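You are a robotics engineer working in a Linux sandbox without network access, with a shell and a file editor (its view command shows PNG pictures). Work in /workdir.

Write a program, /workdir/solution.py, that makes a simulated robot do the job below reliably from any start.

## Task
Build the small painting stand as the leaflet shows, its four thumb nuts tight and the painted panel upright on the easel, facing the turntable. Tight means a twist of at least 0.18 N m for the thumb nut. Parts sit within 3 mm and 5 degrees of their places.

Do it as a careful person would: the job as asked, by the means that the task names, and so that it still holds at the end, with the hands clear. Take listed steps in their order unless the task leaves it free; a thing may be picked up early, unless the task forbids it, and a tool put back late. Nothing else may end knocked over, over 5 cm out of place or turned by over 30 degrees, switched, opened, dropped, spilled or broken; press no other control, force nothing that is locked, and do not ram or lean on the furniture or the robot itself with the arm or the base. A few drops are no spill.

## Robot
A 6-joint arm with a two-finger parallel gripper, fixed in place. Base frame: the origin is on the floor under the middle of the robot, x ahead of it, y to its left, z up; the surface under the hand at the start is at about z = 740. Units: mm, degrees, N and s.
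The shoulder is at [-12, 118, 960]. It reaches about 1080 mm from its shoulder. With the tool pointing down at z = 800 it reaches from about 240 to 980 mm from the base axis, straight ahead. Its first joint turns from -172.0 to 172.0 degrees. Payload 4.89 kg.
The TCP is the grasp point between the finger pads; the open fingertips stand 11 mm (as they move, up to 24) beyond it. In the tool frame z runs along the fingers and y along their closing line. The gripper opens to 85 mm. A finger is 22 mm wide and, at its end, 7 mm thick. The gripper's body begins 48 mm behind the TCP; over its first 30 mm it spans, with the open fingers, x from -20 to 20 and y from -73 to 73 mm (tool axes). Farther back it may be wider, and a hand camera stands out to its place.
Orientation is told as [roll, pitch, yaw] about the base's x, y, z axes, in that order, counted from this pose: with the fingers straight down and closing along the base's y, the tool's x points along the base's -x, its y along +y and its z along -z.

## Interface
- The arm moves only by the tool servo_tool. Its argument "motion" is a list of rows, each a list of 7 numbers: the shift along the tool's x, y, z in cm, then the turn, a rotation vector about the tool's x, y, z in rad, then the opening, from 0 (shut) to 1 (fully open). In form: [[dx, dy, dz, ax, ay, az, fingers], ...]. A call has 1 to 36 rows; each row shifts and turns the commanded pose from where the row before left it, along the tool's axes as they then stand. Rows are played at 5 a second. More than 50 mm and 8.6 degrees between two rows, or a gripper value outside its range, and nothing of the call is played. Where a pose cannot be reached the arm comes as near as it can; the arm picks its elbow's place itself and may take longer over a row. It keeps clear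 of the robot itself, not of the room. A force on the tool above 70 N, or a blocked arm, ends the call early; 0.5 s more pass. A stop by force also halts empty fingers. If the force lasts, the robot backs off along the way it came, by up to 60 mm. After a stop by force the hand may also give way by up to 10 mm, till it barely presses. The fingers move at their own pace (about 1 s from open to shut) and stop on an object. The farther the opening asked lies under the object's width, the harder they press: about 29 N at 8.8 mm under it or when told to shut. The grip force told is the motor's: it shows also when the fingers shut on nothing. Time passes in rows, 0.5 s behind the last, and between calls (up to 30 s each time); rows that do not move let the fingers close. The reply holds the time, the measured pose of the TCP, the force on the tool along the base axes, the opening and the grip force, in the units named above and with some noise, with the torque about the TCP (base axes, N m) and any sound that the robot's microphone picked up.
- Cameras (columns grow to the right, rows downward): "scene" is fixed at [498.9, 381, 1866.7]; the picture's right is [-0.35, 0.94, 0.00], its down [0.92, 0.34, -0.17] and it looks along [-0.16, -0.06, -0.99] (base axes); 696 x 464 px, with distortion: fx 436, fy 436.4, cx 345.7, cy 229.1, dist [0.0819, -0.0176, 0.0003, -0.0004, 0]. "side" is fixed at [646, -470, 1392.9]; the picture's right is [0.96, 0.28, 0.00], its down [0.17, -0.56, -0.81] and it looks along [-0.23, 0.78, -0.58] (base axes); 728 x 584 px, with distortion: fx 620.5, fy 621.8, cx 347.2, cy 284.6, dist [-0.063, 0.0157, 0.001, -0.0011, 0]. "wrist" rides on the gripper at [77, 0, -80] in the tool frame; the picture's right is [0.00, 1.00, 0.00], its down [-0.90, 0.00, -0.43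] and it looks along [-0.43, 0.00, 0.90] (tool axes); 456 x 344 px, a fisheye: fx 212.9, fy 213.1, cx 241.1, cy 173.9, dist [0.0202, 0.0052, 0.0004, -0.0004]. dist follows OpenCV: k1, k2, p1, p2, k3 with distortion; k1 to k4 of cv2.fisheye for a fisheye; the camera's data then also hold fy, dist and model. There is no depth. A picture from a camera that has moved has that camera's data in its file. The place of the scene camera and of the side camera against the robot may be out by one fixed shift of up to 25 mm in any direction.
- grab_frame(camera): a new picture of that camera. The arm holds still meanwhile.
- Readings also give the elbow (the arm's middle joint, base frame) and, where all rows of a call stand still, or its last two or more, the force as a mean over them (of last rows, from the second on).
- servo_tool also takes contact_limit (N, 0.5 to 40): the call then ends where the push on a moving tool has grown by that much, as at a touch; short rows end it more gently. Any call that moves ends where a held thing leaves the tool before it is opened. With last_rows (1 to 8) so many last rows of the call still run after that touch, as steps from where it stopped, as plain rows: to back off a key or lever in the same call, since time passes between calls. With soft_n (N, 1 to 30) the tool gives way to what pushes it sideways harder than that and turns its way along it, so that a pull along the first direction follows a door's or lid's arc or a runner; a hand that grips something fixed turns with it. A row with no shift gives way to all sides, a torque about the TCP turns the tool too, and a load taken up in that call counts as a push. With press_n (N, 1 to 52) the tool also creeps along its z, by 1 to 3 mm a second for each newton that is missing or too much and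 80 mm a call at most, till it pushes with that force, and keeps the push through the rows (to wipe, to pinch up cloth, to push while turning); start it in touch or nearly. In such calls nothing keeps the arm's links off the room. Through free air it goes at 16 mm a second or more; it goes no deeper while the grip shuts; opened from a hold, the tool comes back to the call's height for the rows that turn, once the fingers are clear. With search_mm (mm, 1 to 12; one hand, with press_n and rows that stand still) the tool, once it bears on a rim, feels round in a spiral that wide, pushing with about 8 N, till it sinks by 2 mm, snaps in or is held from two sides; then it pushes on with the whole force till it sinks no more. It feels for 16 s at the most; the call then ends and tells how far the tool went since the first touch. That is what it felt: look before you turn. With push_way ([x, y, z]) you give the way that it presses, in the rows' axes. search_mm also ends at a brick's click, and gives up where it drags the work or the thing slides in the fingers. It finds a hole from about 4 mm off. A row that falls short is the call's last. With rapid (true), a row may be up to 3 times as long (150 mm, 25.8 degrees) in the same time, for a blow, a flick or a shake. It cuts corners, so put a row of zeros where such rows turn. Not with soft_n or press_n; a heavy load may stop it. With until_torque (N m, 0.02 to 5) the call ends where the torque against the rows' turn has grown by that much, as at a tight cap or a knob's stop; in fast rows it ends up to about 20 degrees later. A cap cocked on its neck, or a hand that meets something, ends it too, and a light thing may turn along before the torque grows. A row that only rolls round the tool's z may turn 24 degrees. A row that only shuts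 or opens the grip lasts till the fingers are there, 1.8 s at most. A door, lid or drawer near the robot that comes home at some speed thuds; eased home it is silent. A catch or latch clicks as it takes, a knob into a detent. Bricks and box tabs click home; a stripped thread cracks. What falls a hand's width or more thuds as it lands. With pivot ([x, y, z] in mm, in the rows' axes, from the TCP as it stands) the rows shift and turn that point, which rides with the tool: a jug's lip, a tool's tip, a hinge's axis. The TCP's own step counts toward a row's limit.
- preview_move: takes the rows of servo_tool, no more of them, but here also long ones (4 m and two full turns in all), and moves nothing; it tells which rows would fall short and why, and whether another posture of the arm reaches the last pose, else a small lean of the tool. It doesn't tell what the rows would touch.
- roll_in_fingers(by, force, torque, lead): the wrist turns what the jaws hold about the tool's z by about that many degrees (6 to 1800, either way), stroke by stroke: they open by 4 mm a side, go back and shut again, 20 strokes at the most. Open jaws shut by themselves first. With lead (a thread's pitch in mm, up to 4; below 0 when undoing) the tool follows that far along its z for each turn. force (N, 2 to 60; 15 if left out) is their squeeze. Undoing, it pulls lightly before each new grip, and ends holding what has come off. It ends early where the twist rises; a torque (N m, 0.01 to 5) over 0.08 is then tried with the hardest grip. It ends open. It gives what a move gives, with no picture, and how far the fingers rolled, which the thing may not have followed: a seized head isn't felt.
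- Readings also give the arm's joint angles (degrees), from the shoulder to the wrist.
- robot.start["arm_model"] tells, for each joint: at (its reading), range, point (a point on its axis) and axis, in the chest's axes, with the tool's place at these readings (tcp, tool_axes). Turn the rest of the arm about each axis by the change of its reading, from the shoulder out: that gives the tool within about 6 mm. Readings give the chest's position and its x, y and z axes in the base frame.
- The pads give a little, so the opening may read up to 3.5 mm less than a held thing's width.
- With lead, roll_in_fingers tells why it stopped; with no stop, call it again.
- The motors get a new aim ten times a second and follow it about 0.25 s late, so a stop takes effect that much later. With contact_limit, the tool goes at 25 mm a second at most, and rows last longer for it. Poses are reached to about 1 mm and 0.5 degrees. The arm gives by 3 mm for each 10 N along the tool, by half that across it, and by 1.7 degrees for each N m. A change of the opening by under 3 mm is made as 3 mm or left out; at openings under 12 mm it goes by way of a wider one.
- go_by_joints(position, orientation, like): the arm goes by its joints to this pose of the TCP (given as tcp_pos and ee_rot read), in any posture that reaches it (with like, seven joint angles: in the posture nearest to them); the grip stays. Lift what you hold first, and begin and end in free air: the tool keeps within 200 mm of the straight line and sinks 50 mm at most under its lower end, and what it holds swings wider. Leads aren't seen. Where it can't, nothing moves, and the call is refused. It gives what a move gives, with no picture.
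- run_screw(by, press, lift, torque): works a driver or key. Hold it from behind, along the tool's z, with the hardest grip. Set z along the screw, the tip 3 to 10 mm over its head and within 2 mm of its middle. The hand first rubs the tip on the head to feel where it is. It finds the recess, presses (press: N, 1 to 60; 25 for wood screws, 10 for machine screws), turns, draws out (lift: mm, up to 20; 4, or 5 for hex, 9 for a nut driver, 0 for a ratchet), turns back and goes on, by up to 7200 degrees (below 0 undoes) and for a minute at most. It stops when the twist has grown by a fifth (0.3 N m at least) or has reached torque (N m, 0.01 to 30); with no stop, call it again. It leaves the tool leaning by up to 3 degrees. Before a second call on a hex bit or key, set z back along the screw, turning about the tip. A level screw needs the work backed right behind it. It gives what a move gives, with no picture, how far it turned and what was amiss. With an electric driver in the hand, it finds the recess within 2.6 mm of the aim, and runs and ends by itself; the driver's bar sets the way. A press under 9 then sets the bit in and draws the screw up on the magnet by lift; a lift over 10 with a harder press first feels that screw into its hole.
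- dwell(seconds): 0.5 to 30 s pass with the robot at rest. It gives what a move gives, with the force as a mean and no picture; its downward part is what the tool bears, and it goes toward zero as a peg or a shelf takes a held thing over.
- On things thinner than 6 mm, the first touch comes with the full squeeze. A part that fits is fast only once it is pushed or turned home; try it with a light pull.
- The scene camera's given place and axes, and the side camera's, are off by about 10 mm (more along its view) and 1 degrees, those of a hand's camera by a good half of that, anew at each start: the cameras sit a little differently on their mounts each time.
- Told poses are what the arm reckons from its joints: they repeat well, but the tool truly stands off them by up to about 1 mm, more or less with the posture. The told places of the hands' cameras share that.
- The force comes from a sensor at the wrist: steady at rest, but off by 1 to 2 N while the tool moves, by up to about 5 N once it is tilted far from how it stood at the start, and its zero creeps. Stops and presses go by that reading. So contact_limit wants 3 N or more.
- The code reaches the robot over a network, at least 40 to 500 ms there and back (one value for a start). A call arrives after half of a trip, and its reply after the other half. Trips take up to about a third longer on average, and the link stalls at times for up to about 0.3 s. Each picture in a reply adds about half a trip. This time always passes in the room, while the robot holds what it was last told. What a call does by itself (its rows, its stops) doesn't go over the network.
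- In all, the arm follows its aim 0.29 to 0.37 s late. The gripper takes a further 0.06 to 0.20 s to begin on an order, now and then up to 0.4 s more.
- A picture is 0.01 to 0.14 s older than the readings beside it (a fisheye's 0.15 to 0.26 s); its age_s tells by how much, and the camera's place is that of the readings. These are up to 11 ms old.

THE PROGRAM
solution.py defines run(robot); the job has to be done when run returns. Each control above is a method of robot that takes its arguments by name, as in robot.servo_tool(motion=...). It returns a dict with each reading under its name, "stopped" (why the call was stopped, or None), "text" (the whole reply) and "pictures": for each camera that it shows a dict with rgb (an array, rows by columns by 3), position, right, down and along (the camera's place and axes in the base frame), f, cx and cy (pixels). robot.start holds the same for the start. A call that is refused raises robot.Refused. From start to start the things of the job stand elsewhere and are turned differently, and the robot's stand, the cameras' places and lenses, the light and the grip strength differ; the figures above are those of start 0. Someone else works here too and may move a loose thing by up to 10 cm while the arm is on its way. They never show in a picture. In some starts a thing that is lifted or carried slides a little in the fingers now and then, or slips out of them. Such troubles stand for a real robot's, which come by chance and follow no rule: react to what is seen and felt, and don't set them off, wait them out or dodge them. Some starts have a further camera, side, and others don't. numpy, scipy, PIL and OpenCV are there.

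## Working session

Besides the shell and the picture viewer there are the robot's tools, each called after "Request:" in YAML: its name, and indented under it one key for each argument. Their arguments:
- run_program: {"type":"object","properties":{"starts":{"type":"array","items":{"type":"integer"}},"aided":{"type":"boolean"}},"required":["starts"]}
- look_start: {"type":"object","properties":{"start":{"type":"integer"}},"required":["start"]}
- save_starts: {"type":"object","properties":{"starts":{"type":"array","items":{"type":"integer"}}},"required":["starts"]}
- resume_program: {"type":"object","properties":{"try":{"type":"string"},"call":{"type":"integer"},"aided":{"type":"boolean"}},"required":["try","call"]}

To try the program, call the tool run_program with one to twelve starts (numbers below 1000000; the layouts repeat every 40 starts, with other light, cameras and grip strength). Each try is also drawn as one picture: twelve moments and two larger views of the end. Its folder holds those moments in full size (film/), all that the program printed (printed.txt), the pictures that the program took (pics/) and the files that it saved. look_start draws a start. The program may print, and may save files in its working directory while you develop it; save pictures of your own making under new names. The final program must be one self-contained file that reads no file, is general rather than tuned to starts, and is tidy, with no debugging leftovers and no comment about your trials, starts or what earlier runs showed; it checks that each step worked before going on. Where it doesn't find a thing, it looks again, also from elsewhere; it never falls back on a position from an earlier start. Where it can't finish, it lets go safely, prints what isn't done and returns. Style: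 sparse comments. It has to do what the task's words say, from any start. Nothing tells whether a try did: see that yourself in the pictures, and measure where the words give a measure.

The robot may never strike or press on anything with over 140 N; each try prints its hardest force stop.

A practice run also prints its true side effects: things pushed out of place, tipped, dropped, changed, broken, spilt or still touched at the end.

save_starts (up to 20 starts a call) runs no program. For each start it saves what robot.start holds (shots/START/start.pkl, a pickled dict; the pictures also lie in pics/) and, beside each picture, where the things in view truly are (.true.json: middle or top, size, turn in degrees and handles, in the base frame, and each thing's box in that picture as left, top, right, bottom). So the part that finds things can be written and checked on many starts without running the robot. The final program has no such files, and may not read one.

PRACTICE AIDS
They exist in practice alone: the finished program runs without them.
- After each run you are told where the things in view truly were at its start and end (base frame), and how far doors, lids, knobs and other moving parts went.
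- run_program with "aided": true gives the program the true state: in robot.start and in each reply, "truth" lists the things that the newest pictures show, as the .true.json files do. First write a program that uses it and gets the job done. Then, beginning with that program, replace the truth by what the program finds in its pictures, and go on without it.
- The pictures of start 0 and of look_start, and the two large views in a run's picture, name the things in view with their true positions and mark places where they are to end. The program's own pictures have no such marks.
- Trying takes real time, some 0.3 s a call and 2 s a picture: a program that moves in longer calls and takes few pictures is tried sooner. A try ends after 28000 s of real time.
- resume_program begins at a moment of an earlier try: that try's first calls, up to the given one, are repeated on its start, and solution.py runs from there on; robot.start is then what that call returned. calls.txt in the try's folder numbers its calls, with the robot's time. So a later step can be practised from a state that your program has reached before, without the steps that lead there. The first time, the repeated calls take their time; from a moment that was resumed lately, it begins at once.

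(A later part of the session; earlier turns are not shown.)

```bash
cd /workdir && cat src/a_geom.py src/a_zdebug.py src/b_parts.py src/c_hand.py
```

```text
"""Builds the small painting stand: finds each part with the hand camera, fits it and checks it."""
import functools
import itertools

import cv2
import numpy as np
from scipy.spatial.transform import Rotation

X, Y, Z = np.eye(3)


# ---------------------------------------------------------------- geometry

def unit(v):
    return v / (np.linalg.norm(v, axis=-1, keepdims=True) + 1e-12)


def turn(axis, degrees):
    return cv2.Rodrigues(np.asarray(axis, float) * np.radians(degrees))[0]


def pose(p=(0, 0, 0), R=None):
    T = np.eye(4)
    T[:3, 3] = p
    if R is not None:
        T[:3, :3] = R
    return T


def level(x, y, z, yaw=0.0):
    return pose((x, y, z), turn(Z, yaw))


def inv(T):
    return pose(-T[:3, :3].T @ T[:3, 3], T[:3, :3].T)


def apply(T, P):
    return np.asarray(P, float) @ T[:3, :3].T + T[:3, 3]


def shifted(T, d):
    return pose(T[:3, 3] + d, T[:3, :3])


def from_twist(v):
    return pose(v[:3], turn(v[3:6], 1))


def to_twist(T):
    return np.r_[T[:3, 3], Rotation.from_matrix(T[:3, :3]).as_rotvec(degrees=True)]


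def between(A, B, s):
    return A @ from_twist(to_twist(inv(A) @ B) * s)


def angle(a, b):
    return np.degrees(np.arccos(np.clip(unit(a) @ unit(b), -1, 1)))


def wrap(degrees):
    return (degrees + 180) % 360 - 180


def heading(v):
    return np.degrees(np.arctan2(v[1], v[0]))


def aligning(a, b):
    """The smallest rotation that takes direction a to direction b."""
    axis = np.cross(a, b)
    if np.linalg.norm(axis) < 1e-6:
        axis = np.cross(a, X if abs(a[0]) < 0.9 else Y)
    return turn(unit(axis), angle(a, b))


def levelled(T):
    return pose(T[:3, 3], aligning(T[:3, 2], Z) @ T[:3, :3])


def rectangle(x, y, hx, hy):
    return [(x - hx, y - hy), (x + hx, y - hy), (x + hx, y + hy), (x - hx, y + hy)]


def arc(x, y, r, start=0, end=360):
    count = int(abs(end - start) / 360 * max(16, 2 * r)) + 1
    a = np.radians(np.linspace(start, end, count, endpoint=abs(end - start) < 360))
    return list(zip(x + r * np.cos(a), y + r * np.sin(a)))


def rounded(hx, hy, r):
    return (arc(hx - r, hy - r, r, 0, 90) + arc(r - hx, hy - r, r, 90, 180)
            + arc(r - hx, r - hy, r, 180, 270) + arc(hx - r, r - hy, r, 270, 360))


def ray_span(origins, rays, low, high):
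    """Where rays enter and leave a box, as fractions of their length."""
    safe = np.where(np.abs(rays) < 1e-9, 1e-9, rays)
    a, b = (low - origins) / safe, (high - origins) / safe
    return np.maximum(np.minimum(a, b).max(-1), 0), np.minimum(np.maximum(a, b).min(-1), 1)


# ---------------------------------------------------------------- solids

class Section:
    """Signed distance to a flat outline with holes."""

    def __init__(self, loops):
        outline = np.array(loops[0], float)
        self.cell = max(0.25, np.ptp(outline, axis=0).max() / 600)
        self.low, self.high = outline.min(0) - 12, outline.max(0) + 12
        mask = np.zeros(((self.high - self.low) / self.cell).astype(int)[::-1] + 2, np.uint8)
        cv2.fillPoly(mask, [np.round((np.array(l) - self.low) / self.cell).astype(np.int32) for l in loops], 1)
        self.grid = self.cell * (cv2.distanceTransform(1 - mask, cv2.DIST_L2, 5)
                                 - cv2.distanceTransform(mask, cv2.DIST_L2, 5) + mask)

    def distance(self, q):
        near = np.clip(q, self.low, self.high)
        i = np.round((near - self.low) / self.cell).astype(int)
        return self.grid[i[..., 1], i[..., 0]] + np.linalg.norm(q - near, axis=-1)


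class Solid:
    """Edges carry a point, a tangent and the normals of the two faces that meet there."""
    round = False
    face_edges = False

    def finish(self, P, T, A, B):
        self.P, self.T, self.A, self.B = (np.vstack(v) for v in (P, T, A, B))
        self.low, self.high = self.P.min(0) - 0.2, self.P.max(0) + 0.2
        self.middle = (self.low + self.high) / 2
        self.radius = np.linalg.norm(self.P - self.middle, axis=1).max()

    def edges(self, eye, outline=False):
        """Edge points facing the eye, their tangents and the way out of the solid."""
        a, b = (((eye - self.P) * N).sum(1) > 0 for N in (self.A, self.B))
        keep = a & self.main if self.face_edges and not outline else a != b
        return self.P[keep], self.T[keep], np.where(a[:, None], self.B, self.A)[keep]

    def hides(self, P, eye):
        rays = eye - P
        start, end = ray_span(P, rays, self.low, self.high)
        hit = end > start
        s = start[hit, None] + (end - start)[hit, None] * np.linspace(0.02, 0.98, 25)
        hit[hit] = (self.distance(P[hit, None] + s[..., None] * rays[hit, None]) < -0.4).any(1)
        return hit


class Plate(Solid):
    """An outline with holes, drawn out from w0 to w1; axes names where its u, v and w point."""

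    def __init__(self, loops, w0, w1, axes=(X, Y, Z), face_edges=False, step=2.5):
        self.section, self.axes = Section(loops), np.array(axes)
        self.mid, self.half, self.face_edges = (w0 + w1) / 2, (w1 - w0) / 2, face_edges
        P, T, A, B, main = [], [], [], [], []

        def add(points, t, a, b, on_face):
            for store, v in zip((P, T, A, B), (points, t, a, b)):
                store.append(np.broadcast_to(v, points.shape) @ self.axes)
            main.extend([on_face] * len(points))

        for k, loop in enumerate(loops):
            loop = np.array(loop, float)
            if (cv2.contourArea(loop.astype(np.float32), True) > 0) != (k == 0):
                loop = loop[::-1]
            loop = np.c_[loop, np.zeros(len(loop))]
            sides = np.roll(loop, -1, 0) - loop
            normals = np.cross(unit(sides), Z)
            for i, (p, side) in enumerate(zip(loop, sides)):
                count = max(1, round(np.linalg.norm(side) / step))
                line = p + side * (np.arange(count)[:, None] + 0.5) / count
                add(line + w1 * Z, unit(side), Z, normals[i], True)
                add(line + w0 * Z, unit(side), -Z, normals[i], True)
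                if np.cross(normals[i - 1], normals[i])[2] > 0.5:
                    across = np.linspace(w0, w1, max(7, int((w1 - w0) / step)))[1:-1, None]
                    add(p + across * Z, Z, normals[i - 1], normals[i], False)
        self.main = np.array(main)
        self.finish(P, T, A, B)

    def distance(self, P):
        q = P @ self.axes.T
        a, b = self.section.distance(q[..., :2]), np.abs(q[..., 2] - self.mid) - self.half
        return np.minimum(np.maximum(a, b), 0) + np.hypot(np.maximum(a, 0), np.maximum(b, 0))


class Turned(Solid):
    """A profile of (radius, height) points, counter-clockwise, turned about z."""
    round = True

    def __init__(self, profile):
        self.section = Section([[(r or -9, z) for r, z in profile]])
        self.profile = np.array(profile, float)
        sides = unit(np.roll(self.profile, -1, 0) - self.profile)
        self.normals = np.c_[sides[:, 1], -sides[:, 0]]
        P, T, A, B = [], [], [], []
        for (r, z), n, m in zip(self.profile, np.roll(self.normals, 1, 0), self.normals):
            if r > 0 and n[0] * m[1] - n[1] * m[0] > 0.1:
                out = np.array([(x, y, 0) for x, y in arc(0, 0, 3 * r)]) / (3 * r)
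                out = out[::1 if r < 14 else 2]
                P.append(r * out + z * Z)
                T.append(np.cross(Z, out))
                A.append(n[0] * out + n[1] * Z)
                B.append(m[0] * out + m[1] * Z)
        self.finish(P, T, A, B)

    def edges(self, eye, outline=False):
        found = [super().edges(eye)]
        reach, way = np.hypot(*eye[:2]) + 1e-9, np.arctan2(eye[1], eye[0])
        for p, q, n in zip(self.profile, np.roll(self.profile, -1, 0), self.normals):
            cos = (p[0] * n[0] - (eye[2] - p[1]) * n[1]) / (reach * n[0]) if n[0] > 0.3 else 1
            if abs(cos) < 1:
                count = max(1, int(np.linalg.norm(q - p) / 2))
                line = p + (q - p) * (np.arange(count)[:, None] + 0.5) / count
                for a in way + np.arccos(cos) * np.array([1, -1]):
                    frame = np.array([(np.cos(a), np.sin(a), 0), Z])
                    found.append([line @ frame] + [np.tile(v @ frame, (count, 1)) for v in (unit(q - p), n)])
        return [np.vstack(v) for v in zip(*found)]

    def distance(self, P):
        return self.section.distance(np.stack([np.hypot(P[..., 0], P[..., 1]), P[..., 2]], -1))


def block(hx, hy, z0, z1, x=0, y=0):
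    return Plate([rectangle(x, y, hx, hy)], z0, z1, face_edges=True, step=5)
import time  #D
np.set_printoptions(suppress=True, precision=1, linewidth=200)  #D
CLOCK = [0.0, 0]  #D
def P6(T): return np.r_[T[:3, 3], Rotation.from_matrix(T[:3, :3]).as_euler('xyz', degrees=True)].round(1)  #D
def show(v):  #D
    if hasattr(v, 'matches'): return f'<{P6(v.pose)} d{v.change.round(1)} e{v.edge:.2f} c{v.colour:.2f} s{v.score:.2f} n{v.count}>'  #D
    if isinstance(v, np.ndarray) and v.shape == (4, 4): return str(P6(v))  #D
    return f'{v:.2f}' if isinstance(v, float) else ' '.join(str(v).split())  #D
def note(*a):  #D
    with open('log.txt', 'a') as f: f.write(f'{CLOCK[1]:3d} {CLOCK[0]:5.0f} ' + ' '.join(' '.join(show(v).split()) for v in a) + '\n')  #D


# ---------------------------------------------------------------- the kit
# The stand's frame lies on top of the base plate, with its front towards -y.

CORNERS = [(sx * 70, sy * 90) for sx in (1, -1) for sy in (1, -1)]
RIB_TOP, DECK_TOP, RING_TOP, STUD_TOP = 26, 34, 40, 53
CHEEK_Y, EASEL_LEAN = 62.0, 12.4

RIB_OUTLINE = [(-72, 0), (-60, 0), (-60, -3.5), (-58.5, -5), (-31.5, -5), (-30, -3.5), (-30, 0), (30, 0),
               (30, -3.5), (31.5, -5), (58.5, -5), (60, -3.5), (60, 0), (72, 0), (72, 26), (-72, 26)]
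CHEEK_OUTLINE = [(-40, 0), (-17, 0), (-17, -11), (-16, -12), (22, -12), (23, -11), (23, 0), (40, 0), (40, 48),
                 (34, 48), (32.2, 46), (32.2, 38), (25.6, 38), (25.6, 46), (23.8, 48), (21, 48), (21, 120),
                 (15.6, 120), (13.8, 118), (13.8, 110), (7.2, 110), (7.2, 118), (5.4, 120), (0, 120), (-24.2, 10),
                 (-29.5, 10), (-30.7, 24), (-33.9, 27), (-40, 24)]
BAR_OUTLINE = [(-62, 0), (-53.5, 0), (-51.3, 4), (-51.3, 10), (-44.7, 10), (-44.7, 4), (-42.5, 0), (42.5, 0),
               (44.7, 4), (44.7, 10), (51.3, 10), (51.3, 4), (53.5, 0), (62, 0), (62, 22), (-62, 22)]
RING_OUTLINE = ([(-16, -102), (15, -102), (15, -66), (18, -63), (22, -62)] + arc(46, -40, 32, -132, 132)
                + [(20, -18), (15, -14), (15, 13), (19, 16)] + arc(40, 40, 26, -128, 128)
                + [(19, 63), (15, 67), (15, 102), (-16, 102)])

SHAPES = {
    'base': Plate([rounded(85, 105, 6)] + [rectangle(x, y / 2, 3.3, 15.5) for x, y in CORNERS],
                  -8, 0, face_edges=True),
    'deck': Plate([rounded(85, 105, 6), arc(0, -58, 6.4)] + [arc(x, y, 4.6) for x, y in CORNERS]
                  + [rectangle(s * 26, 2, 14, 18) for s in (1, -1)]
                  + [rectangle(s * 48, 65, 3.3, 20.5) for s in (1, -1)], -8, 0, face_edges=True),
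    'ring': Plate([RING_OUTLINE, arc(0, 90, 4.6), arc(0, -90, 4.6), arc(46, -40, 21.5), arc(40, 40, 15.4)],
                  -6, 0, face_edges=True),
    'rib': Plate([RIB_OUTLINE], -3, 3, (Y, Z, X)),
    'cheek': Plate([CHEEK_OUTLINE], -3, 3, (Y, Z, X)),
    'bar': Plate([BAR_OUTLINE], -3, 3, (X, Z, -Y)),
    'panel': Plate([rectangle(0, 89, 63.5, 89)], -2, 2, (X, Z, -Y)),
    'nut': Turned([(4, 0), (9, 0), (9, 4), (12.9, 4), (12.9, 16), (4, 16)]),
    'cup': Turned([(0, 0), (18, 0), (21, 4), (21, 26), (25, 26), (25, 52), (23, 52), (23, 28), (19, 28), (19, 4),
                   (0, 4)]),
    'dish': Turned([(0, 0), (13, 0), (15, 2), (15, 6), (26, 6), (26, 19), (23.5, 19), (23.5, 9), (0, 9)]),
    'turntable': Turned([(0, 0), (4.8, 0), (6, 1.2), (6, 8), (27, 8), (27, 20), (0, 20)]),
    'stud': Turned([(0, 0), (4, 0), (4, STUD_TOP), (0, STUD_TOP)]),
    'rack': Plate([rectangle(0, 0, 78, 152)] + [rectangle(0, y, 62.5, 3.3) for y in (42, 82)], -18, 0,
                  face_edges=True, step=4),
    'board': Plate([rectangle(0, 0, 42, 162), arc(0, 0, 7)], -12, 0, face_edges=True, step=4),
    'leaflet': Plate([rectangle(0, 151.5, 220, 151.5)], -1, 1, (X, Z, -Y), step=8),
    'wall': Plate([rectangle(0, 50, 900, 50)], 0, 900, step=200),
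}


# ---------------------------------------------------------------- the robot's own body

DOWN = np.diag([-1.0, 1.0, -1.0])
FULL_OPEN, WRIST = 85.0, 58.0
MAST = (24, 31, 42, 75, 90, 105, 130), (-45, -18, -15, -13, -7, -2, 6)  # how far the upper arm may lean back


def tip_reach(opening):
    return np.interp(opening, (0, 10, 25, 40, 54, 70, 85), (24.1, 24.3, 23.9, 22.6, 20.4, 16.4, 10.9))


def finger_boxes(opening):
    """The fingers and the palm as (low, high) boxes in the tool frame."""
    w, tip, spread = opening / 2, tip_reach(opening), opening / FULL_OPEN
    joint, knuckle = w + 23 + 8 * spread, 62 + 7 * spread
    side = [(8.5, w, w + 7.5, tip - 3, tip), (11, w, w + 7.5, tip - 8, tip - 3),
            (11, w, w + 13.5, tip - 40, tip - 8), (17, w, joint, tip - 54, tip - 38)]
    for s in (0.25, 0.5, 0.75, 1):
        outer, z = joint + s * (knuckle - joint), tip - 46 - s * (42 + 14 * spread)
        side.append((19, max(0, w * (1 - s) - 8), outer, z - 10, z + 9))
    boxes = [((-x, y0, z0), (x, y1, z1)) for x, y0, y1, z0, z1 in side]
    boxes += [((-x, -y1, z0), (x, -y0, z1)) for x, y0, y1, z0, z1 in side]
    return np.array(boxes + [((-20, -50, -95), (20, 50, -48))], float)


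def box_skin(low, high, step=6):
    axes = [np.linspace(a, b, int((b - a) / step) + 2) for a, b in zip(low, high)]
    P = np.stack(np.meshgrid(*axes), -1).reshape(-1, 3)
    return P[(np.isclose(P, low) | np.isclose(P, high)).any(1)]


HAND_BODY = np.vstack([box_skin((62, -21, -122), (104, 21, -73)), box_skin((35, -9, -135), (75, 9, -106)),
                       box_skin((-60, -25, -135), (-33, 25, -79)),
                       [(x, y, z) for x, y in arc(0, 0, 39) for z in range(-85, -200, -10)]])
HAND_SKINS = {}


def hand_skin(opening):
    key = round(opening)
    if key not in HAND_SKINS:
        HAND_SKINS[key] = np.vstack([box_skin(*box) for box in finger_boxes(key)] + [HAND_BODY])
    return HAND_SKINS[key]


def tool_pose(tcp, yaw, lean=0.0):
    """The hand pointing down, its camera behind it as seen along yaw; lean swings the fingers forward."""
    return pose(tcp, turn(Z, yaw) @ turn(Y, -lean) @ DOWN)


class Linkage:
    """Joint angles and wrist places for a tool pose, in the posture that the arm starts in."""

    def __init__(self, start):
        model = start['arm_model']
        p = np.array(model['point'], float)
        side = np.array(model['axis'][1], float)
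        self.foot = p[0] + start['chest position']
        self.upper, self.fore = (np.linalg.norm(d - (d @ side) * side) for d in (p[3] - p[1], p[4] - p[3]))
        self.offset, self.wrist_offset = (p[5] - p[0]) @ side, (p[5] - p[4]) @ side
        self.wrist = abs((p[6] - p[5]) @ model['axis'][5])
        self.hand = (np.array(model['tcp']) - p[5]) @ model['axis'][6]
        self.limits = np.array(model['range'], float)[[0, 1, 3, 4, 5, 6]]

    def solve(self, T, margin=4):
        """Returns (joint angles, points along the wrist and forearm), or None where out of reach."""
        along = T[:3, 2]
        w3 = T[:3, 3] - self.hand * along - self.foot
        radius = np.hypot(*w3[:2])
        if radius < self.offset + 60:
            return None
        q1 = heading(w3) - np.degrees(np.arcsin(self.offset / radius))
        out, side = turn(Z, q1).T[:2]
        q5 = angle(side, along)
        axis = unit(np.cross(along, side))
        w2 = w3 - self.wrist * axis
        r, h = w2 @ out, w2[2]
        cos = (r * r + h * h - self.upper ** 2 - self.fore ** 2) / (2 * self.upper * self.fore)
        if not -1 < cos < np.cos(np.radians(14)) or not 22 < q5 < 158:
            return None
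        q3 = np.arccos(cos)
        q2 = np.arctan2(r, h) - np.arctan2(self.fore * np.sin(q3), self.upper + self.fore * np.cos(q3))
        q4 = q2 + q3 + np.arctan2(axis[2], axis @ out)
        q6 = np.arctan2(np.cross(axis, -T[:3, 0]) @ along, axis @ -T[:3, 0])
        q = np.r_[q1, np.degrees([q2, q3, q4]), q5, np.degrees(q6)]
        if (q < self.limits[:, 0] + margin).any() or (q > self.limits[:, 1] - margin).any():
            return None
        if q[2] > 156 or q[1] < np.interp(q1, *MAST):
            return None
        w1 = w2 - self.wrist_offset * side
        elbow = self.upper * (np.sin(q2) * out + np.cos(q2) * Z)
        links = [w3, w3 - 30 * along, w2, w2 - 30 * axis, (w1 + w2) / 2, w1, w1 - 30 * side]
        return q, self.foot + np.array(links + [w1 + (elbow - w1) * s for s in (0.2, 0.4, 0.6)])
```

```bash
cd /workdir && cat src/d_vision.py src/e_scan.py src/f_room.py
```

```text
# ---------------------------------------------------------------- pictures

WOOD = np.array([215.0, 195.0, 155.0])
COLOURS = {'base': 'steel', 'deck': 'pale', 'ring': 'pale', 'rib': 'metal', 'cheek': 'metal', 'bar': 'blue',
           'panel': 'paint', 'nut': 'dark', 'turntable': 'dark', 'cup': 'red', 'dish': 'yellow', 'rack': 'brown',
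           'board': 'brown', 'leaflet': 'pale'}


def ramp(value, low, high):
    return np.clip((value - low) / (high - low), 0, 1)


def wood_gain(rgb):
    """Per-channel gain that brings the table top to its usual colour, or None if little of it shows."""
    r, g, b = rgb[::2, ::2].reshape(-1, 3).T.astype(float) + 1
    wood = (g / r > 0.84) & (g / r < 1.01) & (b / g > 0.6) & (b / g < 0.93) & (g > 90) & (r < 254)
    return WOOD / np.median(np.c_[r, g, b][wood], axis=0) if wood.sum() > 600 else None


def colour_maps(rgb, gain):
    """How well each pixel fits each of the kit's colours, from 0 to 1."""
    r, g, b = np.moveaxis(cv2.GaussianBlur(rgb.astype(np.float32), (0, 0), 0.6) * gain + 4, -1, 0)
    burnt = ramp(rgb.min(-1).astype(np.float32), 235, 250)
    top, cool = np.maximum(np.maximum(r, g), b), b / r
    grey = ramp(cool, 0.82, 0.96) * ramp(cool, 1.75, 1.5)
    maps = {'blue': ramp(b / np.maximum(r, g), 1.35, 1.8) * ramp(b, 45, 70),
            'red': ramp(r / g, 1.45, 1.9) * ramp(b / g, 0.6, 0.8),
            'yellow': ramp(g / b, 1.45, 1.9) * ramp(g / r, 0.7, 0.8) * ramp(g, 90, 130),
            'dark': ramp(top, 135, 95) * ramp(cool, 0.7, 0.88) * ramp(cool, 1.75, 1.5),
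            'steel': ramp(cool, 0.95, 1.1) * ramp(cool, 1.8, 1.55) * ramp(g, 205, 170) * ramp(g, 45, 65),
            'pale': np.maximum(grey * ramp(g, 145, 180), burnt),
            'metal': np.maximum(grey * ramp(g, 70, 100), burnt),
            'brown': ramp(g / r, 0.88, 0.84) * ramp(g / r, 0.55, 0.62) * ramp(b / g, 0.95, 0.88)}
    maps['paint'] = np.maximum.reduce([maps['blue'], maps['yellow'], maps['pale']])
    maps['wood'] = ramp(cool, 0.92, 0.84) * ramp(g / r, 0.83, 0.87) * ramp(g / b, 1.6, 1.45) * ramp(g, 80, 110)
    return {name: m.astype(np.float32) for name, m in maps.items()}


def sample(image, uv):
    uv = uv.astype(np.float32)
    return cv2.remap(image, uv[..., 0], uv[..., 1], cv2.INTER_LINEAR, borderMode=cv2.BORDER_REPLICATE)


class Mount:
    """What is known of the hand camera: its told place on the tool, the fix to that, the colour gain."""

    def __init__(self, told):
        self.told, self.fix, self.doubt, self.gain = told, np.eye(4), 9.0, np.ones(3)


def camera_pose(picture):
    u, _, v = np.linalg.svd(np.array([picture[k] for k in ('right', 'down', 'along')], float).T)
    return pose(picture['position'], u @ v)


class View:
    """One picture of the hand's fisheye camera."""

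    def __init__(self, picture, mount, opening):
        self.mount, self.opening, self.rgb = mount, opening, picture['rgb']
        self.told = camera_pose(picture)
        self.tool = self.told @ inv(mount.told)
        self.focal, self.centre = np.array([picture['f'], picture['fy']]), np.array([picture['cx'], picture['cy']])
        self.bend = np.r_[np.array(picture['dist'], float)[::-1], 1]
        gain = wood_gain(self.rgb)
        if gain is not None:
            mount.gain = gain
        self.maps = colour_maps(self.rgb, mount.gain)
        self.light = cv2.GaussianBlur((self.rgb.astype(np.float32) / 255) ** 2.2, (0, 0), 0.5)

    @property
    def camera(self):
        return self.told @ self.mount.fix

    def project(self, P, camera=None):
        q = apply(inv(self.camera if camera is None else camera), P)
        r = np.hypot(q[..., 0], q[..., 1]) + 1e-9
        t = np.arctan2(r, q[..., 2])
        return q[..., :2] * (t * np.polyval(self.bend, t * t) / r)[..., None] * self.focal + self.centre

    def ray(self, uv):
        m = (uv - self.centre) / self.focal
        r = t = np.linalg.norm(m, axis=-1, keepdims=True) + 1e-9
        for _ in range(6):
            t = r / np.polyval(self.bend, t * t)
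        return np.concatenate([m / r * np.sin(t), np.cos(t)], -1) @ self.camera[:3, :3].T

    def shows(self, P, others=()):
        """Which points lie in the picture and aren't behind the fingers or the other (shape, pose) things."""
        uv, eye = self.project(P), self.camera[:3, 3]
        height, width = self.rgb.shape[:2]
        seen = ((uv > 3).all(1) & (uv[:, 0] < width - 4) & (uv[:, 1] < height - 4)
                & (np.linalg.norm(uv - self.centre, axis=1) < 1.08 * self.focal[0]))
        to_tool = inv(self.tool)
        local = apply(to_tool, P)
        boxes = finger_boxes(self.opening) + np.array([-1, 1])[:, None] * self.mount.doubt
        start, end = ray_span(local[:, None], (apply(to_tool, eye) - local)[:, None], boxes[:, 0], boxes[:, 1])
        seen &= ~(end > start).any(1)
        for shape, T in others:
            seen[seen] = ~shape.hides(apply(inv(T), P[seen]), apply(inv(T), eye))
        return seen

    def clear(self):
        """Where the picture shows the room and not the hand, at a quarter of its size."""
        height, width = self.rgb.shape[:2]
        uv = np.dstack(np.meshgrid(np.arange(0, width + 3, 4.0), np.arange(0, height + 3, 4.0)))
        P = self.camera[:3, 3] + 400 * self.ray(uv)
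        return self.shows(P.reshape(-1, 3)).reshape(uv.shape[:2]).astype(np.float32)

    def match(self, kind, T, reach, others=()):
        """Looks across each visible edge of the model for the edge in the picture, up to reach pixels away."""
        shape, rough = SHAPES[kind], reach > 3
        P, along, out = shape.edges(apply(inv(T), self.camera[:3, 3]))
        seen = self.shows(apply(T, P), [(shape, T), *others])
        P, along, out = P[seen], along[seen], out[seen]
        if not len(P):
            return Matches(self, P, *np.zeros((2, 0, 2)), *np.zeros((3, 0)))
        uv = self.project(apply(T, P))
        t = unit(self.project(apply(T, P + 0.1 * along)) - uv)
        n = np.c_[-t[:, 1], t[:, 0]]
        n *= np.where(((self.project(apply(T, P + 0.1 * out)) - uv) * n).sum(1) < 0, -1, 1)[:, None]
        s = np.arange(-reach - 3, reach + 3.1, 0.5)
        line = uv[:, None] + s[:, None] * n[:, None]
        own = sample(self.maps[COLOURS[kind]], line)
        s = s[5:-5]
        step = (own[:, :-10] + own[:, 2:-8] + own[:, 3:-7] - own[:, 7:-3] - own[:, 8:-2] - own[:, 10:]) / 3
        if rough:
            strength = contrast = np.maximum(step, 0)
            rank = strength
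        else:
            light = sum(sample(self.light, line + k * t[:, None]) for k in (-0.8, 0, 0.8))
            strength = np.linalg.norm(light[:, 6:-4] - light[:, 4:-6], axis=2)
            contrast = 2.5 * strength / (np.linalg.norm(light[:, 5:-5], axis=2) + 0.15)
            rank = np.sqrt(contrast) * (0.4 + np.clip(step, -0.3, 1))
        peak = np.zeros_like(rank, bool)
        peak[:, 1:-1] = (strength[:, 1:-1] >= strength[:, 2:]) & (strength[:, 1:-1] > strength[:, :-2])
        k = np.argmax(peak * rank * np.exp(-0.5 * (s / (1.2 * reach)) ** 2), axis=1).clip(1, len(s) - 2)
        i = np.arange(len(k))
        a, b, c = strength[i, k - 1], strength[i, k], strength[i, k + 1]
        off = s[k] + 0.5 * np.clip(0.5 * (a - c) / np.minimum(a - 2 * b + c, -1e-6), -1, 1)
        weight = peak[i, k] * ramp(contrast[i, k], 0.12, 0.5)
        return Matches(self, P, uv + off[:, None] * n, n, weight, off, step[:, len(s) // 2])


class Matches:
    def __init__(self, view, P, uv, normal, weight, off, step):
        self.view, self.P, self.uv, self.normal = view, P, uv, normal
        self.weight, self.off, self.step = weight, off, step

    def errors(self, T, camera=None):
        return ((self.view.project(apply(T, self.P), camera) - self.uv) * self.normal).sum(1)


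def descend(errors, weight, x, sigma, scale, rounds=3):
    """Robust Gauss-Newton steps on x, which is held towards zero with the spread sigma."""
    hold = 1 / np.maximum(np.asarray(sigma, float), 1e-3) ** 2
    for _ in range(rounds):
        r = errors(x)
        J = np.stack([(errors(x + 1e-3 * e) - r) / 1e-3 for e in np.eye(len(x))], 1)
        w = weight / (1 + (r / scale) ** 2) / max(0.6, 1.5 * scale) ** 2
        x = x - np.linalg.solve(J.T @ (J * w[:, None]) + np.diag(hold), J.T @ (w * r) + hold * x)
    return x


def agreement(matches):
    """The share of the model's edges that the pictures bear out, by sharp edges and by colour."""
    count = sum(len(m.P) for m in matches)
    if count < 8:
        return 0.0, 0.0
    return (sum((np.sqrt(m.weight) * ramp(np.abs(m.off), 1.3, 0.6)).sum() for m in matches) / count,
            sum(m.step.sum() for m in matches) / count)


class Fit:
    """Moves a model until its edges lie on those in the views; sigma is its freedom in the frame about."""

    def __init__(self, kind, T, views, sigma, reaches=(3, 2, 1.5), others=(), about=None):
        about = pose(apply(T, SHAPES[kind].middle)) if about is None else about
        rest, x = inv(about) @ T, np.zeros(6)

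        def placed(v):
            return about @ from_twist(v) @ rest

        for reach in reaches if views else ():
            matches = [view.match(kind, placed(x), reach, others) for view in views]
            weight = np.concatenate([m.weight for m in matches])
            x = descend(lambda v: np.concatenate([m.errors(placed(v)) for m in matches]), weight, x, sigma,
                        reach / 4)
        self.kind, self.pose, self.change = kind, placed(x), x
        self.matches = [view.match(kind, self.pose, 1.5, others) for view in views]
        self.count = sum(len(m.P) for m in self.matches)
        self.edge, self.colour = agreement(self.matches)
        self.score = (self.edge + self.colour) / 2


def nearest(views, p, count):
    shown = [view for view in views if view.shows(p + 20 * np.r_[np.eye(3), -np.eye(3)]).any()]
    return sorted(shown, key=lambda view: np.linalg.norm(view.camera[:3, 3] - p))[:count]


def calibrate(mount, bodies, views):
    """Finds the camera's true place on the hand from level (kind, pose) bodies; returns their poses."""
    free = np.array([30, 30, 30, 0, 0, 10.0])

    def unpack(v):
        return from_twist(v[:6]), [T @ from_twist(v[6 * k + 6:6 * k + 12]) for k, (_, T) in enumerate(bodies)]

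    def errors(v):
        fix, poses = unpack(v)
        return np.concatenate([m.errors(poses[k], m.view.told @ fix) for k, m in matches])

    x, sigma = np.zeros(6 + 6 * len(bodies)), np.r_[[8] * 3, [0.8] * 3, np.tile(free, len(bodies))]
    matches = []
    for k, (kind, T) in enumerate(bodies):
        for view in nearest(views, T[:3, 3], 8):
            fit = Fit(kind, T, [view], (15, 15, 15, 1.5, 1.5, 5), (12, 8, 5, 3, 2))
            if fit.edge > 0.6:
                matches.append((k, fit.matches[0]))
    for scale, reach in ((5, 0), (2, 0), (0.7, 0), (0.5, 2.5), (0.4, 1.5)):
        if reach:
            mount.fix, poses = unpack(x)
            mount.doubt = 2.0
            matches = [(k, m.view.match(bodies[k][0], poses[k], reach)) for k, m in matches]
        x = descend(errors, np.concatenate([m.weight for _, m in matches]), x, sigma, scale, 4)
    mount.fix, poses = unpack(x)
    return poses, agreement([m for _, m in matches])[0]


# ---------------------------------------------------------------- searching the table

UPRIGHT, INVERTED, ON_SIDE = np.eye(3), turn(X, 180), turn(X, 90)
RESTS = {'rib': [UPRIGHT, turn(Y, 90), turn(Y, -90), INVERTED], 'cheek': [turn(Y, 90), turn(Y, -90)],
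         'bar': [UPRIGHT, ON_SIDE, INVERTED], 'panel': [ON_SIDE, ON_SIDE.T], 'ring': [UPRIGHT, INVERTED],
         'leaflet': [turn(X, -30)]}
RESTS.update({kind: [UPRIGHT, ON_SIDE, INVERTED] for kind in ('nut', 'cup', 'dish', 'turntable')})


def resting(kind, R, x, y, floor):
    """The pose of a part turned by R, its middle over (x, y) and its lowest point on the floor."""
    shape = SHAPES[kind]
    middle = R @ shape.middle
    return pose((x - middle[0], y - middle[1], floor - (shape.P @ R[2]).min()), R)


class Chart:
    """The views' colours, laid out on level planes round a centre."""

    def __init__(self, views, centre, reach, cell=2.0):
        self.views, self.cell, self.layers = views, cell, {}
        steps = np.arange(-reach, reach + 1, cell)
        self.grid = np.dstack(np.meshgrid(centre[0] + steps, centre[1] + steps))

    def layer(self, colour, z):
        if (colour, z) not in self.layers:
            P = np.dstack([self.grid, np.full(self.grid.shape[:2], z)])
            total = count = 0
            for view in self.views:
                uv = view.project(P)
                seen = sample(view.clear, uv / 4)
                total, count = total + seen * sample(view.maps[colour], uv), count + seen
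            self.layers[colour, z] = total / np.maximum(count, 0.5), np.minimum(2 * count, 1)
        return self.layers[colour, z]

    def stencil(self, kind, T):
        """What the part covers as seen from above, and a band round that."""
        shape = SHAPES[kind]
        half = int((shape.radius + 14) / self.cell)
        steps = np.arange(-half, half + 1) * self.cell
        heights = apply(T, shape.P)[:, 2]
        P = np.stack(np.meshgrid(steps, steps, np.linspace(heights.min() + 1, heights.max() - 1, 7)), -1)
        inside = (shape.distance(apply(inv(T), P)).min(-1) < 0.5).astype(np.uint8)
        away = cv2.distanceTransform(1 - inside, cv2.DIST_L2, 3) * self.cell
        return inside.astype(np.float32), ((away > 4) & (away < 13)).astype(np.float32)

    def peaks(self, kind, R, floor, count, stencils=None, height=None):
        """The places and turns where the part's outline suits the colours best, as (score, pose)."""
        shape, T = SHAPES[kind], resting(kind, R, 0, 0, floor)
        value, seen = self.layer(COLOURS[kind], round(height or apply(T, shape.middle)[2]))
        stencils = stencils or self.stencil(kind, T)
        half = len(stencils[0]) // 2
        turns = 1 if shape.round and abs(R[2, 2]) > 0.9 else int(np.clip(shape.radius / 2, 8, 36)) * 2
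        best, best_yaw = np.zeros_like(value), np.zeros_like(value)
        for yaw in np.arange(turns) * 360 / turns:
            spin = cv2.getRotationMatrix2D((half, half), -yaw, 1)
            inside, band = (cv2.warpAffine(s, spin, s.shape) for s in stencils)
            kernel = inside / inside.sum() - band / band.sum()
            score = cv2.filter2D(value - 0.5 * seen, -1, kernel, borderType=cv2.BORDER_CONSTANT)
            best_yaw[score > best] = yaw
            best = np.maximum(best, score)
        found = []
        for _ in range(count):
            row, column = np.unravel_index(np.argmax(best), best.shape)
            if best[row, column] < 0.18:
                break
            found.append((best[row, column], level(*self.grid[row, column], 0, best_yaw[row, column]) @ T))
            cv2.circle(best, (int(column), int(row)), int(max(16, shape.radius / 3) / self.cell), 0, -1)
        return found


# ---------------------------------------------------------------- what stands on the table

class Trouble(Exception):
    """A step didn't go as planned."""


class Thing:
    def __init__(self, kind, T):
        self.kind, self.shape, self.pose = kind, SHAPES[kind], T
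        self.seat = None

    @property
    def middle(self):
        return apply(self.pose, self.shape.middle)


class Room:
    def __init__(self, table):
        self.table, self.things, self.spots = table, [], np.zeros((0, 3))

    def add(self, kind, T):
        self.things.append(Thing(kind, T))
        return self.things[-1]

    def all(self, *kinds):
        return [thing for thing in self.things if thing.kind in kinds]

    def solids(self, *without):
        things = [thing for thing in self.things if thing not in without]
        return ([(thing.shape, thing.pose) for thing in things]
                + [(SHAPES['stud'], thing.pose @ pose((x, y, 0))) for thing in things if thing.kind == 'base'
                   for x, y in CORNERS])

    def floor(self, p, *without):
        """The height of what a small thing at p would stand on."""
        tops = [thing.pose[2, 3] for thing in self.all('base', 'deck', 'rack', 'board') if thing not in without
                and (np.abs(apply(inv(thing.pose), p)[:2]) < thing.shape.high[:2]).all()]
        return max(tops, default=self.table)


class Obstacles:
    def __init__(self, solids, table=-np.inf):
        self.solids, self.table = [(shape, inv(T)) for shape, T in solids], table
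        corners = [apply(T, list(itertools.product(*zip(shape.low, shape.high)))) for shape, T in solids]
        self.low = np.array([c.min(0) for c in corners]).reshape(-1, 3)
        self.high = np.array([c.max(0) for c in corners]).reshape(-1, 3)

    def gap(self, P, limit=25.0):
        """The least distance of the points from any obstacle, up to limit."""
        gap = min(limit, P[:, 2].min() - self.table)
        near = ((self.low < P.max(0) + limit) & (self.high > P.min(0) - limit)).all(1)
        for k in np.flatnonzero(near):
            shape, to_shape = self.solids[k]
            q, pad = apply(to_shape, P), max(gap, 0)
            q = q[((q > shape.low - pad) & (q < shape.high + pad)).all(1)]
            if len(q):
                gap = min(gap, shape.distance(q).min())
        return gap
```

```bash
cd /workdir && cat src/g_arm.py src/h_survey.py; cat tmp/exp4.py tmp/dev.py tmp/t4.py tmp/tr.py
```

```text
# ---------------------------------------------------------------- moving

class Slipped(Trouble):
    """The held part left the fingers."""


def reading_pose(reply):
    return pose(reply['tcp_pos'], Rotation.from_euler('xyz', reply['ee_rot'], degrees=True).as_matrix() @ DOWN)


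def from_polar(v):
    radius, azimuth, z, lean_x, lean_y, roll = v
    return level(0, 0, z, azimuth) @ pose((radius, 0, 0), turn((lean_x, lean_y, 0), 1) @ turn(Z, roll) @ DOWN)


def apart(A, B):
    d = to_twist(inv(A) @ B)
    return np.linalg.norm(d[:3]), np.linalg.norm(d[3:])


class Arm:
    """Turns poses into rows, and keeps track of the commanded pose (aim) beside the measured one."""

    def __init__(self, robot):
        self.robot, self.linkage = robot, Linkage(robot.start)
        self.read(robot.start)
        self.aim, self.opening = self.pose, self.width
        self.mount = Mount(inv(self.pose) @ camera_pose(robot.start['pictures']['wrist']))

    def read(self, reply):
        self.reply, self.pose = reply, reading_pose(reply)
        self.force, self.torque = np.array(reply['wrist_force']), np.array(reply['wrist_torque'])
        self.width, self.squeeze = reply['gripper_width'], reply['finger_force']
        return reply['stopped']

    def row(self, step=np.zeros(6)):
        return [float(v) for v in (*step[:3] / 10, *np.radians(step[3:]), min(1.0, self.opening / FULL_OPEN))]

    def play(self, rows, **options):
        stopped = self.read(self.robot.servo_tool(motion=rows, **options))
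        if stopped:
            self.aim = self.pose
        if stopped and 'left the tool' in stopped:
            raise Slipped('it slipped out of the fingers')
        return stopped

    def move(self, *path, step=40.0, rest=0, **options):
        """Goes through the poses in straight lines; returns why it stopped early, or None."""
        stops = [self.aim]
        for T in path:
            last = stops[-1]
            shift, swing = apart(last, T)
            count = int(max(shift / step, swing / 8.4)) + 1
            stops += [between(last, T, (k + 1) / count) for k in range(count)]
        stops += stops[-1:] * rest
        for first in range(0, len(stops) - 1, 36):
            part = stops[first:first + 37]
            stopped = self.play([self.row(to_twist(inv(a) @ b)) for a, b in zip(part, part[1:])], **options)
            if stopped:
                return stopped
            self.aim = part[-1]
            shift, swing = apart(self.aim, self.pose)
            if shift > 15 or swing > 8 or 'out of reach' in self.reply['text']:
                self.aim = self.pose
                raise Trouble('the arm fell short of its aim')
        return None

    def set_fingers(self, opening):
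        self.opening = float(np.clip(opening, 0, FULL_OPEN))
        self.play([self.row()])

    def feel(self):
        self.read(self.robot.dwell(seconds=0.5))
        return self.force

    def look(self):
        return View(self.robot.grab_frame(camera='wrist')['pictures']['wrist'], self.mount, self.width)

    def viewpoint(self, target, yaw, slant, distance):
        """The tool pose whose camera sees target along yaw, slant degrees off straight down."""
        camera = self.mount.told
        T = tool_pose((0, 0, 0), yaw, slant - angle(camera[:3, 2], Z))
        return shifted(T, target - apply(T @ camera, (0, 0, distance)))

    def clearance(self, T, points, obstacles, limit=25.0):
        """How far the tool's points and the wrist stay off the obstacles; negative where out of reach."""
        solution = self.linkage.solve(T)
        if solution is None:
            return -99.0
        return min(obstacles.gap(apply(T, points), limit), obstacles.gap(solution[1], limit + WRIST) - WRIST)

    def polar(self, T):
        """Radius, azimuth, height, lean and roll, the roll counted as the last joint turns."""
        azimuth = heading(T[:3, 3])
        R = turn(Z, -azimuth) @ T[:3, :3]
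        lean = aligning(-Z, R[:, 2])
        solution = self.linkage.solve(T, margin=-3)
        near = -12 - solution[0][5] if solution else -12
        roll = near + wrap(heading((lean.T @ R @ DOWN)[:, 0]) - near)
        return np.r_[np.hypot(*T[:2, 3]), azimuth, T[2, 3], to_twist(pose(R=lean))[3:5], roll]

    def within_reach(self, v):
        for shift in (0, 15, 30, 50, 75, 100, 130, 160):
            T = from_polar(v + np.eye(6)[0] * shift * np.sign(650 - v[0]))
            if self.linkage.solve(T):
                break
        return T

    def route(self, start, goal, points, obstacles):
        """The lowest clear way from start to goal, round the robot's axis; None if there is none."""
        a, b = self.polar(start), self.polar(goal)
        ends = [(T, min(8.0, self.clearance(T, points, obstacles)), apply(T, points)[:, 2].min())
                for T in (start, goal)]

        def clear(T):
            gap, low = 20, obstacles.table + 62
            for end, end_gap, end_low in ends:
                away = np.linalg.norm(T[:2, 3] - end[:2, 3]) + apart(T, end)[1]
                gap, low = min(gap, end_gap - 1 + 0.4 * away), min(low, end_low - 2 + 0.6 * away)
            return apply(T, points)[:, 2].min() > low and self.clearance(T, points, obstacles) > max(gap, -2)

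        for rise in (None, 0, 30, 60, 100, 150, 210, 280):
            corners = [a, b]
            if rise is not None:
                corners[1:1] = [np.r_[v[:2], max(a[2], b[2]) + rise, v[3:]] for v in (a, b)]
            path = []
            for p, q in zip(corners, corners[1:]):
                d = np.abs(q - p)
                way = np.linalg.norm([d[0], np.radians(d[1]) * max(p[0], q[0]), d[2]])
                swing = np.linalg.norm([d[3], d[4], q[5] + q[1] - p[5] - p[1]])
                count = int(np.ceil(max(way / 44, swing / 8) - 0.01))
                leg = [self.within_reach(p + (q - p) * (k + 1) / count) for k in range(count)]
                path += leg + leg[-1:]
            if all(map(clear, path)):
                return path[:-2] + [goal]
        return None


# ---------------------------------------------------------------- telling what stands where

STOCK = {'nut': 4, 'bar': 2, 'cup': 1, 'dish': 1, 'turntable': 1}
BLOCK_HEIGHT, BASE_HEIGHT = 14, 11
LEVEL = (8, 8, 4, 0.2, 0.2, 6)
HALF_TURN = pose(R=turn(Z, 180))
RACK_PLACES = ([('rib', pose((x, -74, 0))) for x in (-60, -20)] + [('cheek', pose((x, -68, 0))) for x in (20, 60)]
               + [('panel', pose((0, 122, -13)))])
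BAR_SLOTS = [pose((0, y, -7)) for y in (42, 82)]


def best(fits):
    return max(fits, key=lambda fit: fit.score, default=None)


def fit_at(room, kind, T, views, sigma=LEVEL, reaches=(5, 3, 2, 1.5), without=()):
    return Fit(kind, T, nearest(views, apply(T, SHAPES[kind].middle), 4), sigma, reaches, room.solids(*without))


def find_flat(room, chart, kind, lift=0):
    """The best fit of a large level thing, tried both ways round."""
    fits = []
    for suit, T in chart.peaks(kind, UPRIGHT, room.table + lift, 2):
        for flip in (np.eye(4), HALF_TURN):
            fits.append(fit_at(room, kind, T @ flip, chart.views))
            fits[-1].score += suit
    if not fits:
        raise Trouble(f'the {kind} is not to be seen')
    return best(fits)


def add_backdrop(room, chart, outward):
    """Enters the leaflets that stand on the table, and the wall behind it."""
    steps = np.arange(-250, 251, chart.cell)
    x, y = np.meshgrid(steps, steps)
    inside = (np.abs(x) < 215) & (y > -70) & (y < -45)
    band = (np.abs(x) < 245) & (y > -100) & (y < -45) & ((np.abs(x) > 226) | (y < -80))
    peaks = chart.peaks('leaflet', RESTS['leaflet'][0], room.table, 8, [np.float32(inside), np.float32(band)],
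                        room.table + 5)
    fits = [fit_at(room, 'leaflet', T, chart.views, (15, 15, 0.5, 1, 1, 4), (12, 8, 5, 3, 2)) for _, T in peaks
            if angle(np.cross(Z, T[:3, 0]), outward) < 35]
    for fit in sorted(fits, key=lambda fit: -fit.score):
        if fit.score > 0.5 and all(np.linalg.norm(fit.pose[:3, 3] - other.pose[:3, 3]) > 400
                                   for other in room.all('leaflet')):
            room.add('leaflet', fit.pose)
    wood = chart.grid[cv2.blur(chart.layer('wood', round(room.table))[0], (7, 7)) > 0.6]
    yaw = heading(outward) + np.arange(-15, 16)
    reach = wood @ np.array([np.cos(np.radians(yaw)), np.sin(np.radians(yaw))])
    near, far = np.percentile(reach, (0.2, 99.8), axis=0)
    k = np.argmin(far - near)
    room.add('wall', level(0, 0, room.table, yaw[k] - 90) @ pose((0, far[k] + 25, 0)))


def weigh(room, fit, *without):
    """Marks a fit down where it would float, sink into something or rest in an unusual way."""
    gap = Obstacles(room.solids(*without), room.table).gap(apply(fit.pose, SHAPES[fit.kind].P))
    fit.score -= 0.25 * ramp(abs(gap), 1.5, 6) + 0.04 * ramp(fit.pose[2, 2], 1, -1)
    return fit


def find_loose(room, chart, kind, count, without=()):
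    """Fits of a part in each way that it can rest, at the likeliest places; the best come first."""
    fits, shape = [], SHAPES[kind]
    for R in RESTS.get(kind, [UPRIGHT]):
        for _, T in chart.peaks(kind, R, room.table + 5, count):
            p = apply(T, shape.middle)
            T = resting(kind, T[:3, :3], *p[:2], room.floor(p, *without))
            flips = [T] if abs(R[2, 2]) > 0.9 and shape.round else [T, pose(p) @ HALF_TURN @ pose(-p) @ T]
            fits += [fit_at(room, kind, U, chart.views, (6, 6, 5, 2, 2, 10), without=without) for U in flips]
    return sorted((weigh(room, fit, *without) for fit in fits if fit.count > 25 and fit.colour > 0.15),
                  key=lambda fit: -fit.score)


def intrudes(room, fit, *without):
    """Whether the fit would lie inside another part."""
    shape = SHAPES[fit.kind]
    P = apply(fit.pose, shape.P[::3])
    for thing in room.things:
        if thing not in without and thing.kind in RESTS:
            if shape.round and thing.shape.round:
                if np.linalg.norm(thing.middle - P.mean(0)) < 0.6 * (shape.radius + thing.shape.radius):
                    return True
            elif (thing.shape.distance(apply(inv(thing.pose), P)) < 1.5).mean() > 0.3:
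                return True
    return False


def front_first(T, views):
    """Turns the base plate's pose so that its yellow FRONT mark lies towards -y."""
    patch = np.array([(x, y, 0) for x in range(-20, 21, 2) for y in range(-100, -72, 2)])[None]

    def yellow(U):
        return sum(1 - sample(view.maps['steel'], view.project(apply(U, patch))).mean()
                   for view in nearest(views, T[:3, 3], 4))

    return max((T, T @ HALF_TURN), key=yellow)


def take_stock(room, views, base):
    """Calibrates the camera and enters all that the views show into the room."""
    centre = unit(base[:3, 3] * (1, 1, 0)) * 580
    deck = find_flat(room, Chart(views, centre, 640, 4.0), 'deck', BLOCK_HEIGHT)
    (base, deck), _ = calibrate(views[0].mount, [('base', base), ('deck', deck.pose)], views)
    room.table = base[2, 3] - BASE_HEIGHT
    room.add('base', front_first(levelled(base), views))
    room.add('deck', best(fit_at(room, 'deck', deck @ flip, views) for flip in (np.eye(4), HALF_TURN)).pose)
    coarse, fine = Chart(views, centre, 720, 4.0), Chart(views, centre, 600, 2.5)
    for kind, lift in (('board', 0), ('ring', BLOCK_HEIGHT), ('rack', 0)):
        fit = find_flat(room, coarse, kind, lift)
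        note(kind, fit)  #D
        room.add(kind, fit.pose)
    rack = room.all('rack')[0]
    options = [[fit_at(room, kind, rack.pose @ flip @ T, views, (4, 4, 1, 1, 1, 2), (3, 2, 1.5))
                for kind, T in RACK_PLACES] for flip in (np.eye(4), HALF_TURN)]
    k = np.argmax([sum(fit.score for fit in fits) for fits in options])
    rack.pose = rack.pose @ (HALF_TURN if k else np.eye(4))
    for fit in options[k]:
        note(fit.kind, fit)  #D
        room.add(fit.kind, fit.pose)
    add_backdrop(room, coarse, rack.pose[:3, 1] * np.sign(rack.pose[:3, 1] @ centre))
    for kind in ('turntable', 'cup', 'dish', 'bar', 'nut'):
        fits = find_loose(room, fine, kind, STOCK[kind] + 1 + STOCK[kind] // 2)
        for fit in fits:
            if len(room.all(kind)) < STOCK[kind] and fit.score > 0.2 and not intrudes(room, fit):
                note(kind, fit)  #D
                room.add(kind, fit.pose)
    bare = (coarse.layer('wood', round(room.table))[0] > 0.75).astype(np.uint8)
    space = cv2.distanceTransform(bare, cv2.DIST_L2, 3) * coarse.cell
    room.spots = np.dstack([coarse.grid, space])[::5, ::5][space[::5, ::5] > 30]
import pickle
def run(robot):
    a=Arm(robot); pics=[]
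    def go(T):
        a.move(*a.route(a.aim,T,hand_skin(85),Obstacles([],960)),step=48)
    def look():
        P=robot.grab_frame(camera='wrist')['pictures']['wrist']; pics.append(P); return View(P,a.mount,a.width)
    az=heading(a.pose[:3,3]); v=View(robot.start['pictures']['wrist'],a.mount,a.width)
    for d in (0,-30,30,None):
        fits=[Fit('base',T,[v],(15,15,15,1.5,1.5,5),(8,5,3,2)) for _,T in Chart([v],v.tool[:3,3],600,4.0).peaks('base',UPRIGHT,743,3)]
        f=max(fits,key=lambda f:f.edge*min(1,f.count/280))
        if f.edge*min(1,f.count/280)>0.8: break
        go(from_polar((640,az+d,1200,0,8,0))); v=look()
    base=f.pose[:3,3]; az=heading(base); pics.clear()
    for d in np.linspace(42,-48,8):
        go(shifted(from_polar((640,az+d+7,1050,0,0,90)),0)); look()
    for yaw,slant in ((40,40),(-30,10),(-100,35),(-170,20)):
        go(a.viewpoint(base,az+yaw,slant,350/np.cos(np.radians(slant)))); look()
    pickle.dump((pics,f.pose),open('survey.pkl','wb'))
    print(a.reply['time'])
import pickle,glob,sys,os,json
src=''.join(open(f).read() for f in sorted(glob.glob('/workdir/src/[a-y]_*.py')))
exec(compile(src,'lib','exec'),globals())
np.set_printoptions(suppress=True,precision=2,linewidth=170)
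def mount0():
    s=pickle.load(open('/workdir/shots/0/start.pkl','rb'))
    T=pose(s['tcp_pos'],Rotation.from_euler('xyz',s['ee_rot'],degrees=True).as_matrix()@DOWN)
    return Mount(inv(T)@camera_pose(s['pictures']['wrist']))
def P6_(T):
    e=Rotation.from_matrix(T[:3,:3]).as_euler('xyz',degrees=True); return np.r_[T[:3,3],e].round(2)
def draw(view,items,k=3,crop=None,raw=False):
    im=cv2.resize(view.rgb[:,:,::-1],None,fx=k,fy=k,interpolation=cv2.INTER_CUBIC)
    pts=[]
    for kind,T in items:
        m=view.match(kind,T,1.5,[(SHAPES[a],b) for a,b in items if b is not T])
        if not len(m.P): continue
        uv=view.project(apply(T,m.P)); pts.append(uv)
        for u,w,o in zip(uv,m.weight,m.off):
            if not raw: cv2.circle(im,tuple(np.round(((u+.5)*k-.5)*16).astype(int).tolist()),14,(0,200,0) if w>0.2 and abs(o)<.8 else (0,0,255),-1,cv2.LINE_AA,4)
    if crop and pts:
        c=(np.vstack(pts).min(0)+np.vstack(pts).max(0))/2*k
        im=cv2.getRectSubPix(im,crop,(float(c[0]),float(c[1])))
    return im
def sheet(ims,cols,name='/workdir/tmp/a.png'):
    ims=list(ims)
    while len(ims)%cols: ims.append(ims[0]*0)
    cv2.imwrite(name,np.vstack([np.hstack(ims[i:i+cols]) for i in range(0,len(ims),cols)]))
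def load_survey(i):
    s=pickle.load(open(f'/workdir/shots/{i}/start.pkl','rb'))
    pics,base=pickle.load(open(f'/workdir/runs/014_start{i}/survey.pkl','rb'))
    m=Mount(inv(reading_pose(s))@camera_pose(s['pictures']['wrist'])); views=[View(p,m,85) for p in pics]
    if os.path.exists(f'/workdir/tmp/room{i}.pkl'):
        items,table,m.fix=pickle.load(open(f'/workdir/tmp/room{i}.pkl','rb')); m.doubt=2
    else: items=None
    return s,views,base,items
exec(open('/workdir/tmp/dev.py').read())
import time; sys.path.insert(0,'/workdir/tmp'); from tr import truth
os.chdir('/workdir/tmp')
NAMES={'steel base plate':'base','truss rib':'rib','deck plate':'deck','ring arm':'ring','easel cheek':'cheek','cross bar':'bar','small turntable':'turntable','rinse cup':'cup','palette dish':'dish','painted panel':'panel','thumb nut':'nut'}
for i in map(int,sys.argv[1:]):
    s=pickle.load(open(f'/workdir/shots/{i}/start.pkl','rb'))
    pics,base=pickle.load(open(f'/workdir/runs/014_start{i}/survey.pkl','rb'))
    m=Mount(inv(reading_pose(s))@camera_pose(s['pictures']['wrist'])); views=[View(p,m,85) for p in pics]
    t=time.time(); room=Room(740); note('START',i); take_stock(room,views,base)
    o=[]
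    for tt in truth(i):
        k=NAMES[tt['name']]; c=np.array(tt['centre'])
        th=min(room.all(k),key=lambda x:np.linalg.norm(x.middle-c),default=None)
        if th is None: o.append(k+' MISSING'); continue
        d=th.middle-c
        if k=='base': d[2]+=25
        tilt=angle(th.pose[:3,2],Z); dy=wrap(heading(th.pose[:3,0])-tt['yaw'])
        if np.linalg.norm(d)>4.5 or abs(tilt-tt['tilt'])>6 or (k in('base','deck','ring','cheek','panel') and abs(dy)>2): o.append(f"{k}{d.round()} tilt {tilt:.0f}/{tt['tilt']} dyaw {dy:.0f}")
    print(i,f'{time.time()-t:.0f}s table {room.table:.1f} nuts',len(room.all('nut')),'leaf',[P6(l.pose)[[0,1,5]].round().tolist() for l in room.all('leaflet','wall')],'|',' ; '.join(o))
    pickle.dump(([(t.kind,t.pose) for t in room.things],room.table,m.fix),open(f'/workdir/tmp/room{i}.pkl','wb'))
    pickle.dump(room.spots,open(f'/workdir/tmp/spots{i}.pkl','wb'))
import json,glob
def truth(i):
    T={}
    for f in sorted(glob.glob(f'/workdir/shots/{i}/pics/*.true.json')):
        for t in json.load(open(f))['things']:
            T[(t['name'],tuple(t['centre']))]=t
    return list(T.values())
if __name__=='__main__':
  for i in range(40):
    T=truth(i)
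    o=[]
    for n in ['steel base plate','deck plate','ring arm','truss rib','easel cheek','cross bar','painted panel']:
        for t in T:
            if t['name']==n: o.append(f"{n.split()[-1][:4]}{tuple(int(x) for x in t['centre'])}{int(t['yaw'])}"+(f"t{t['tilt']}" if t['tilt'] else ''))
    print(i,len(T),' '.join(o).replace(', ',','))
  print(set((t['name'],tuple(t['size'])) for i in range(40) for t in truth(i)))
```

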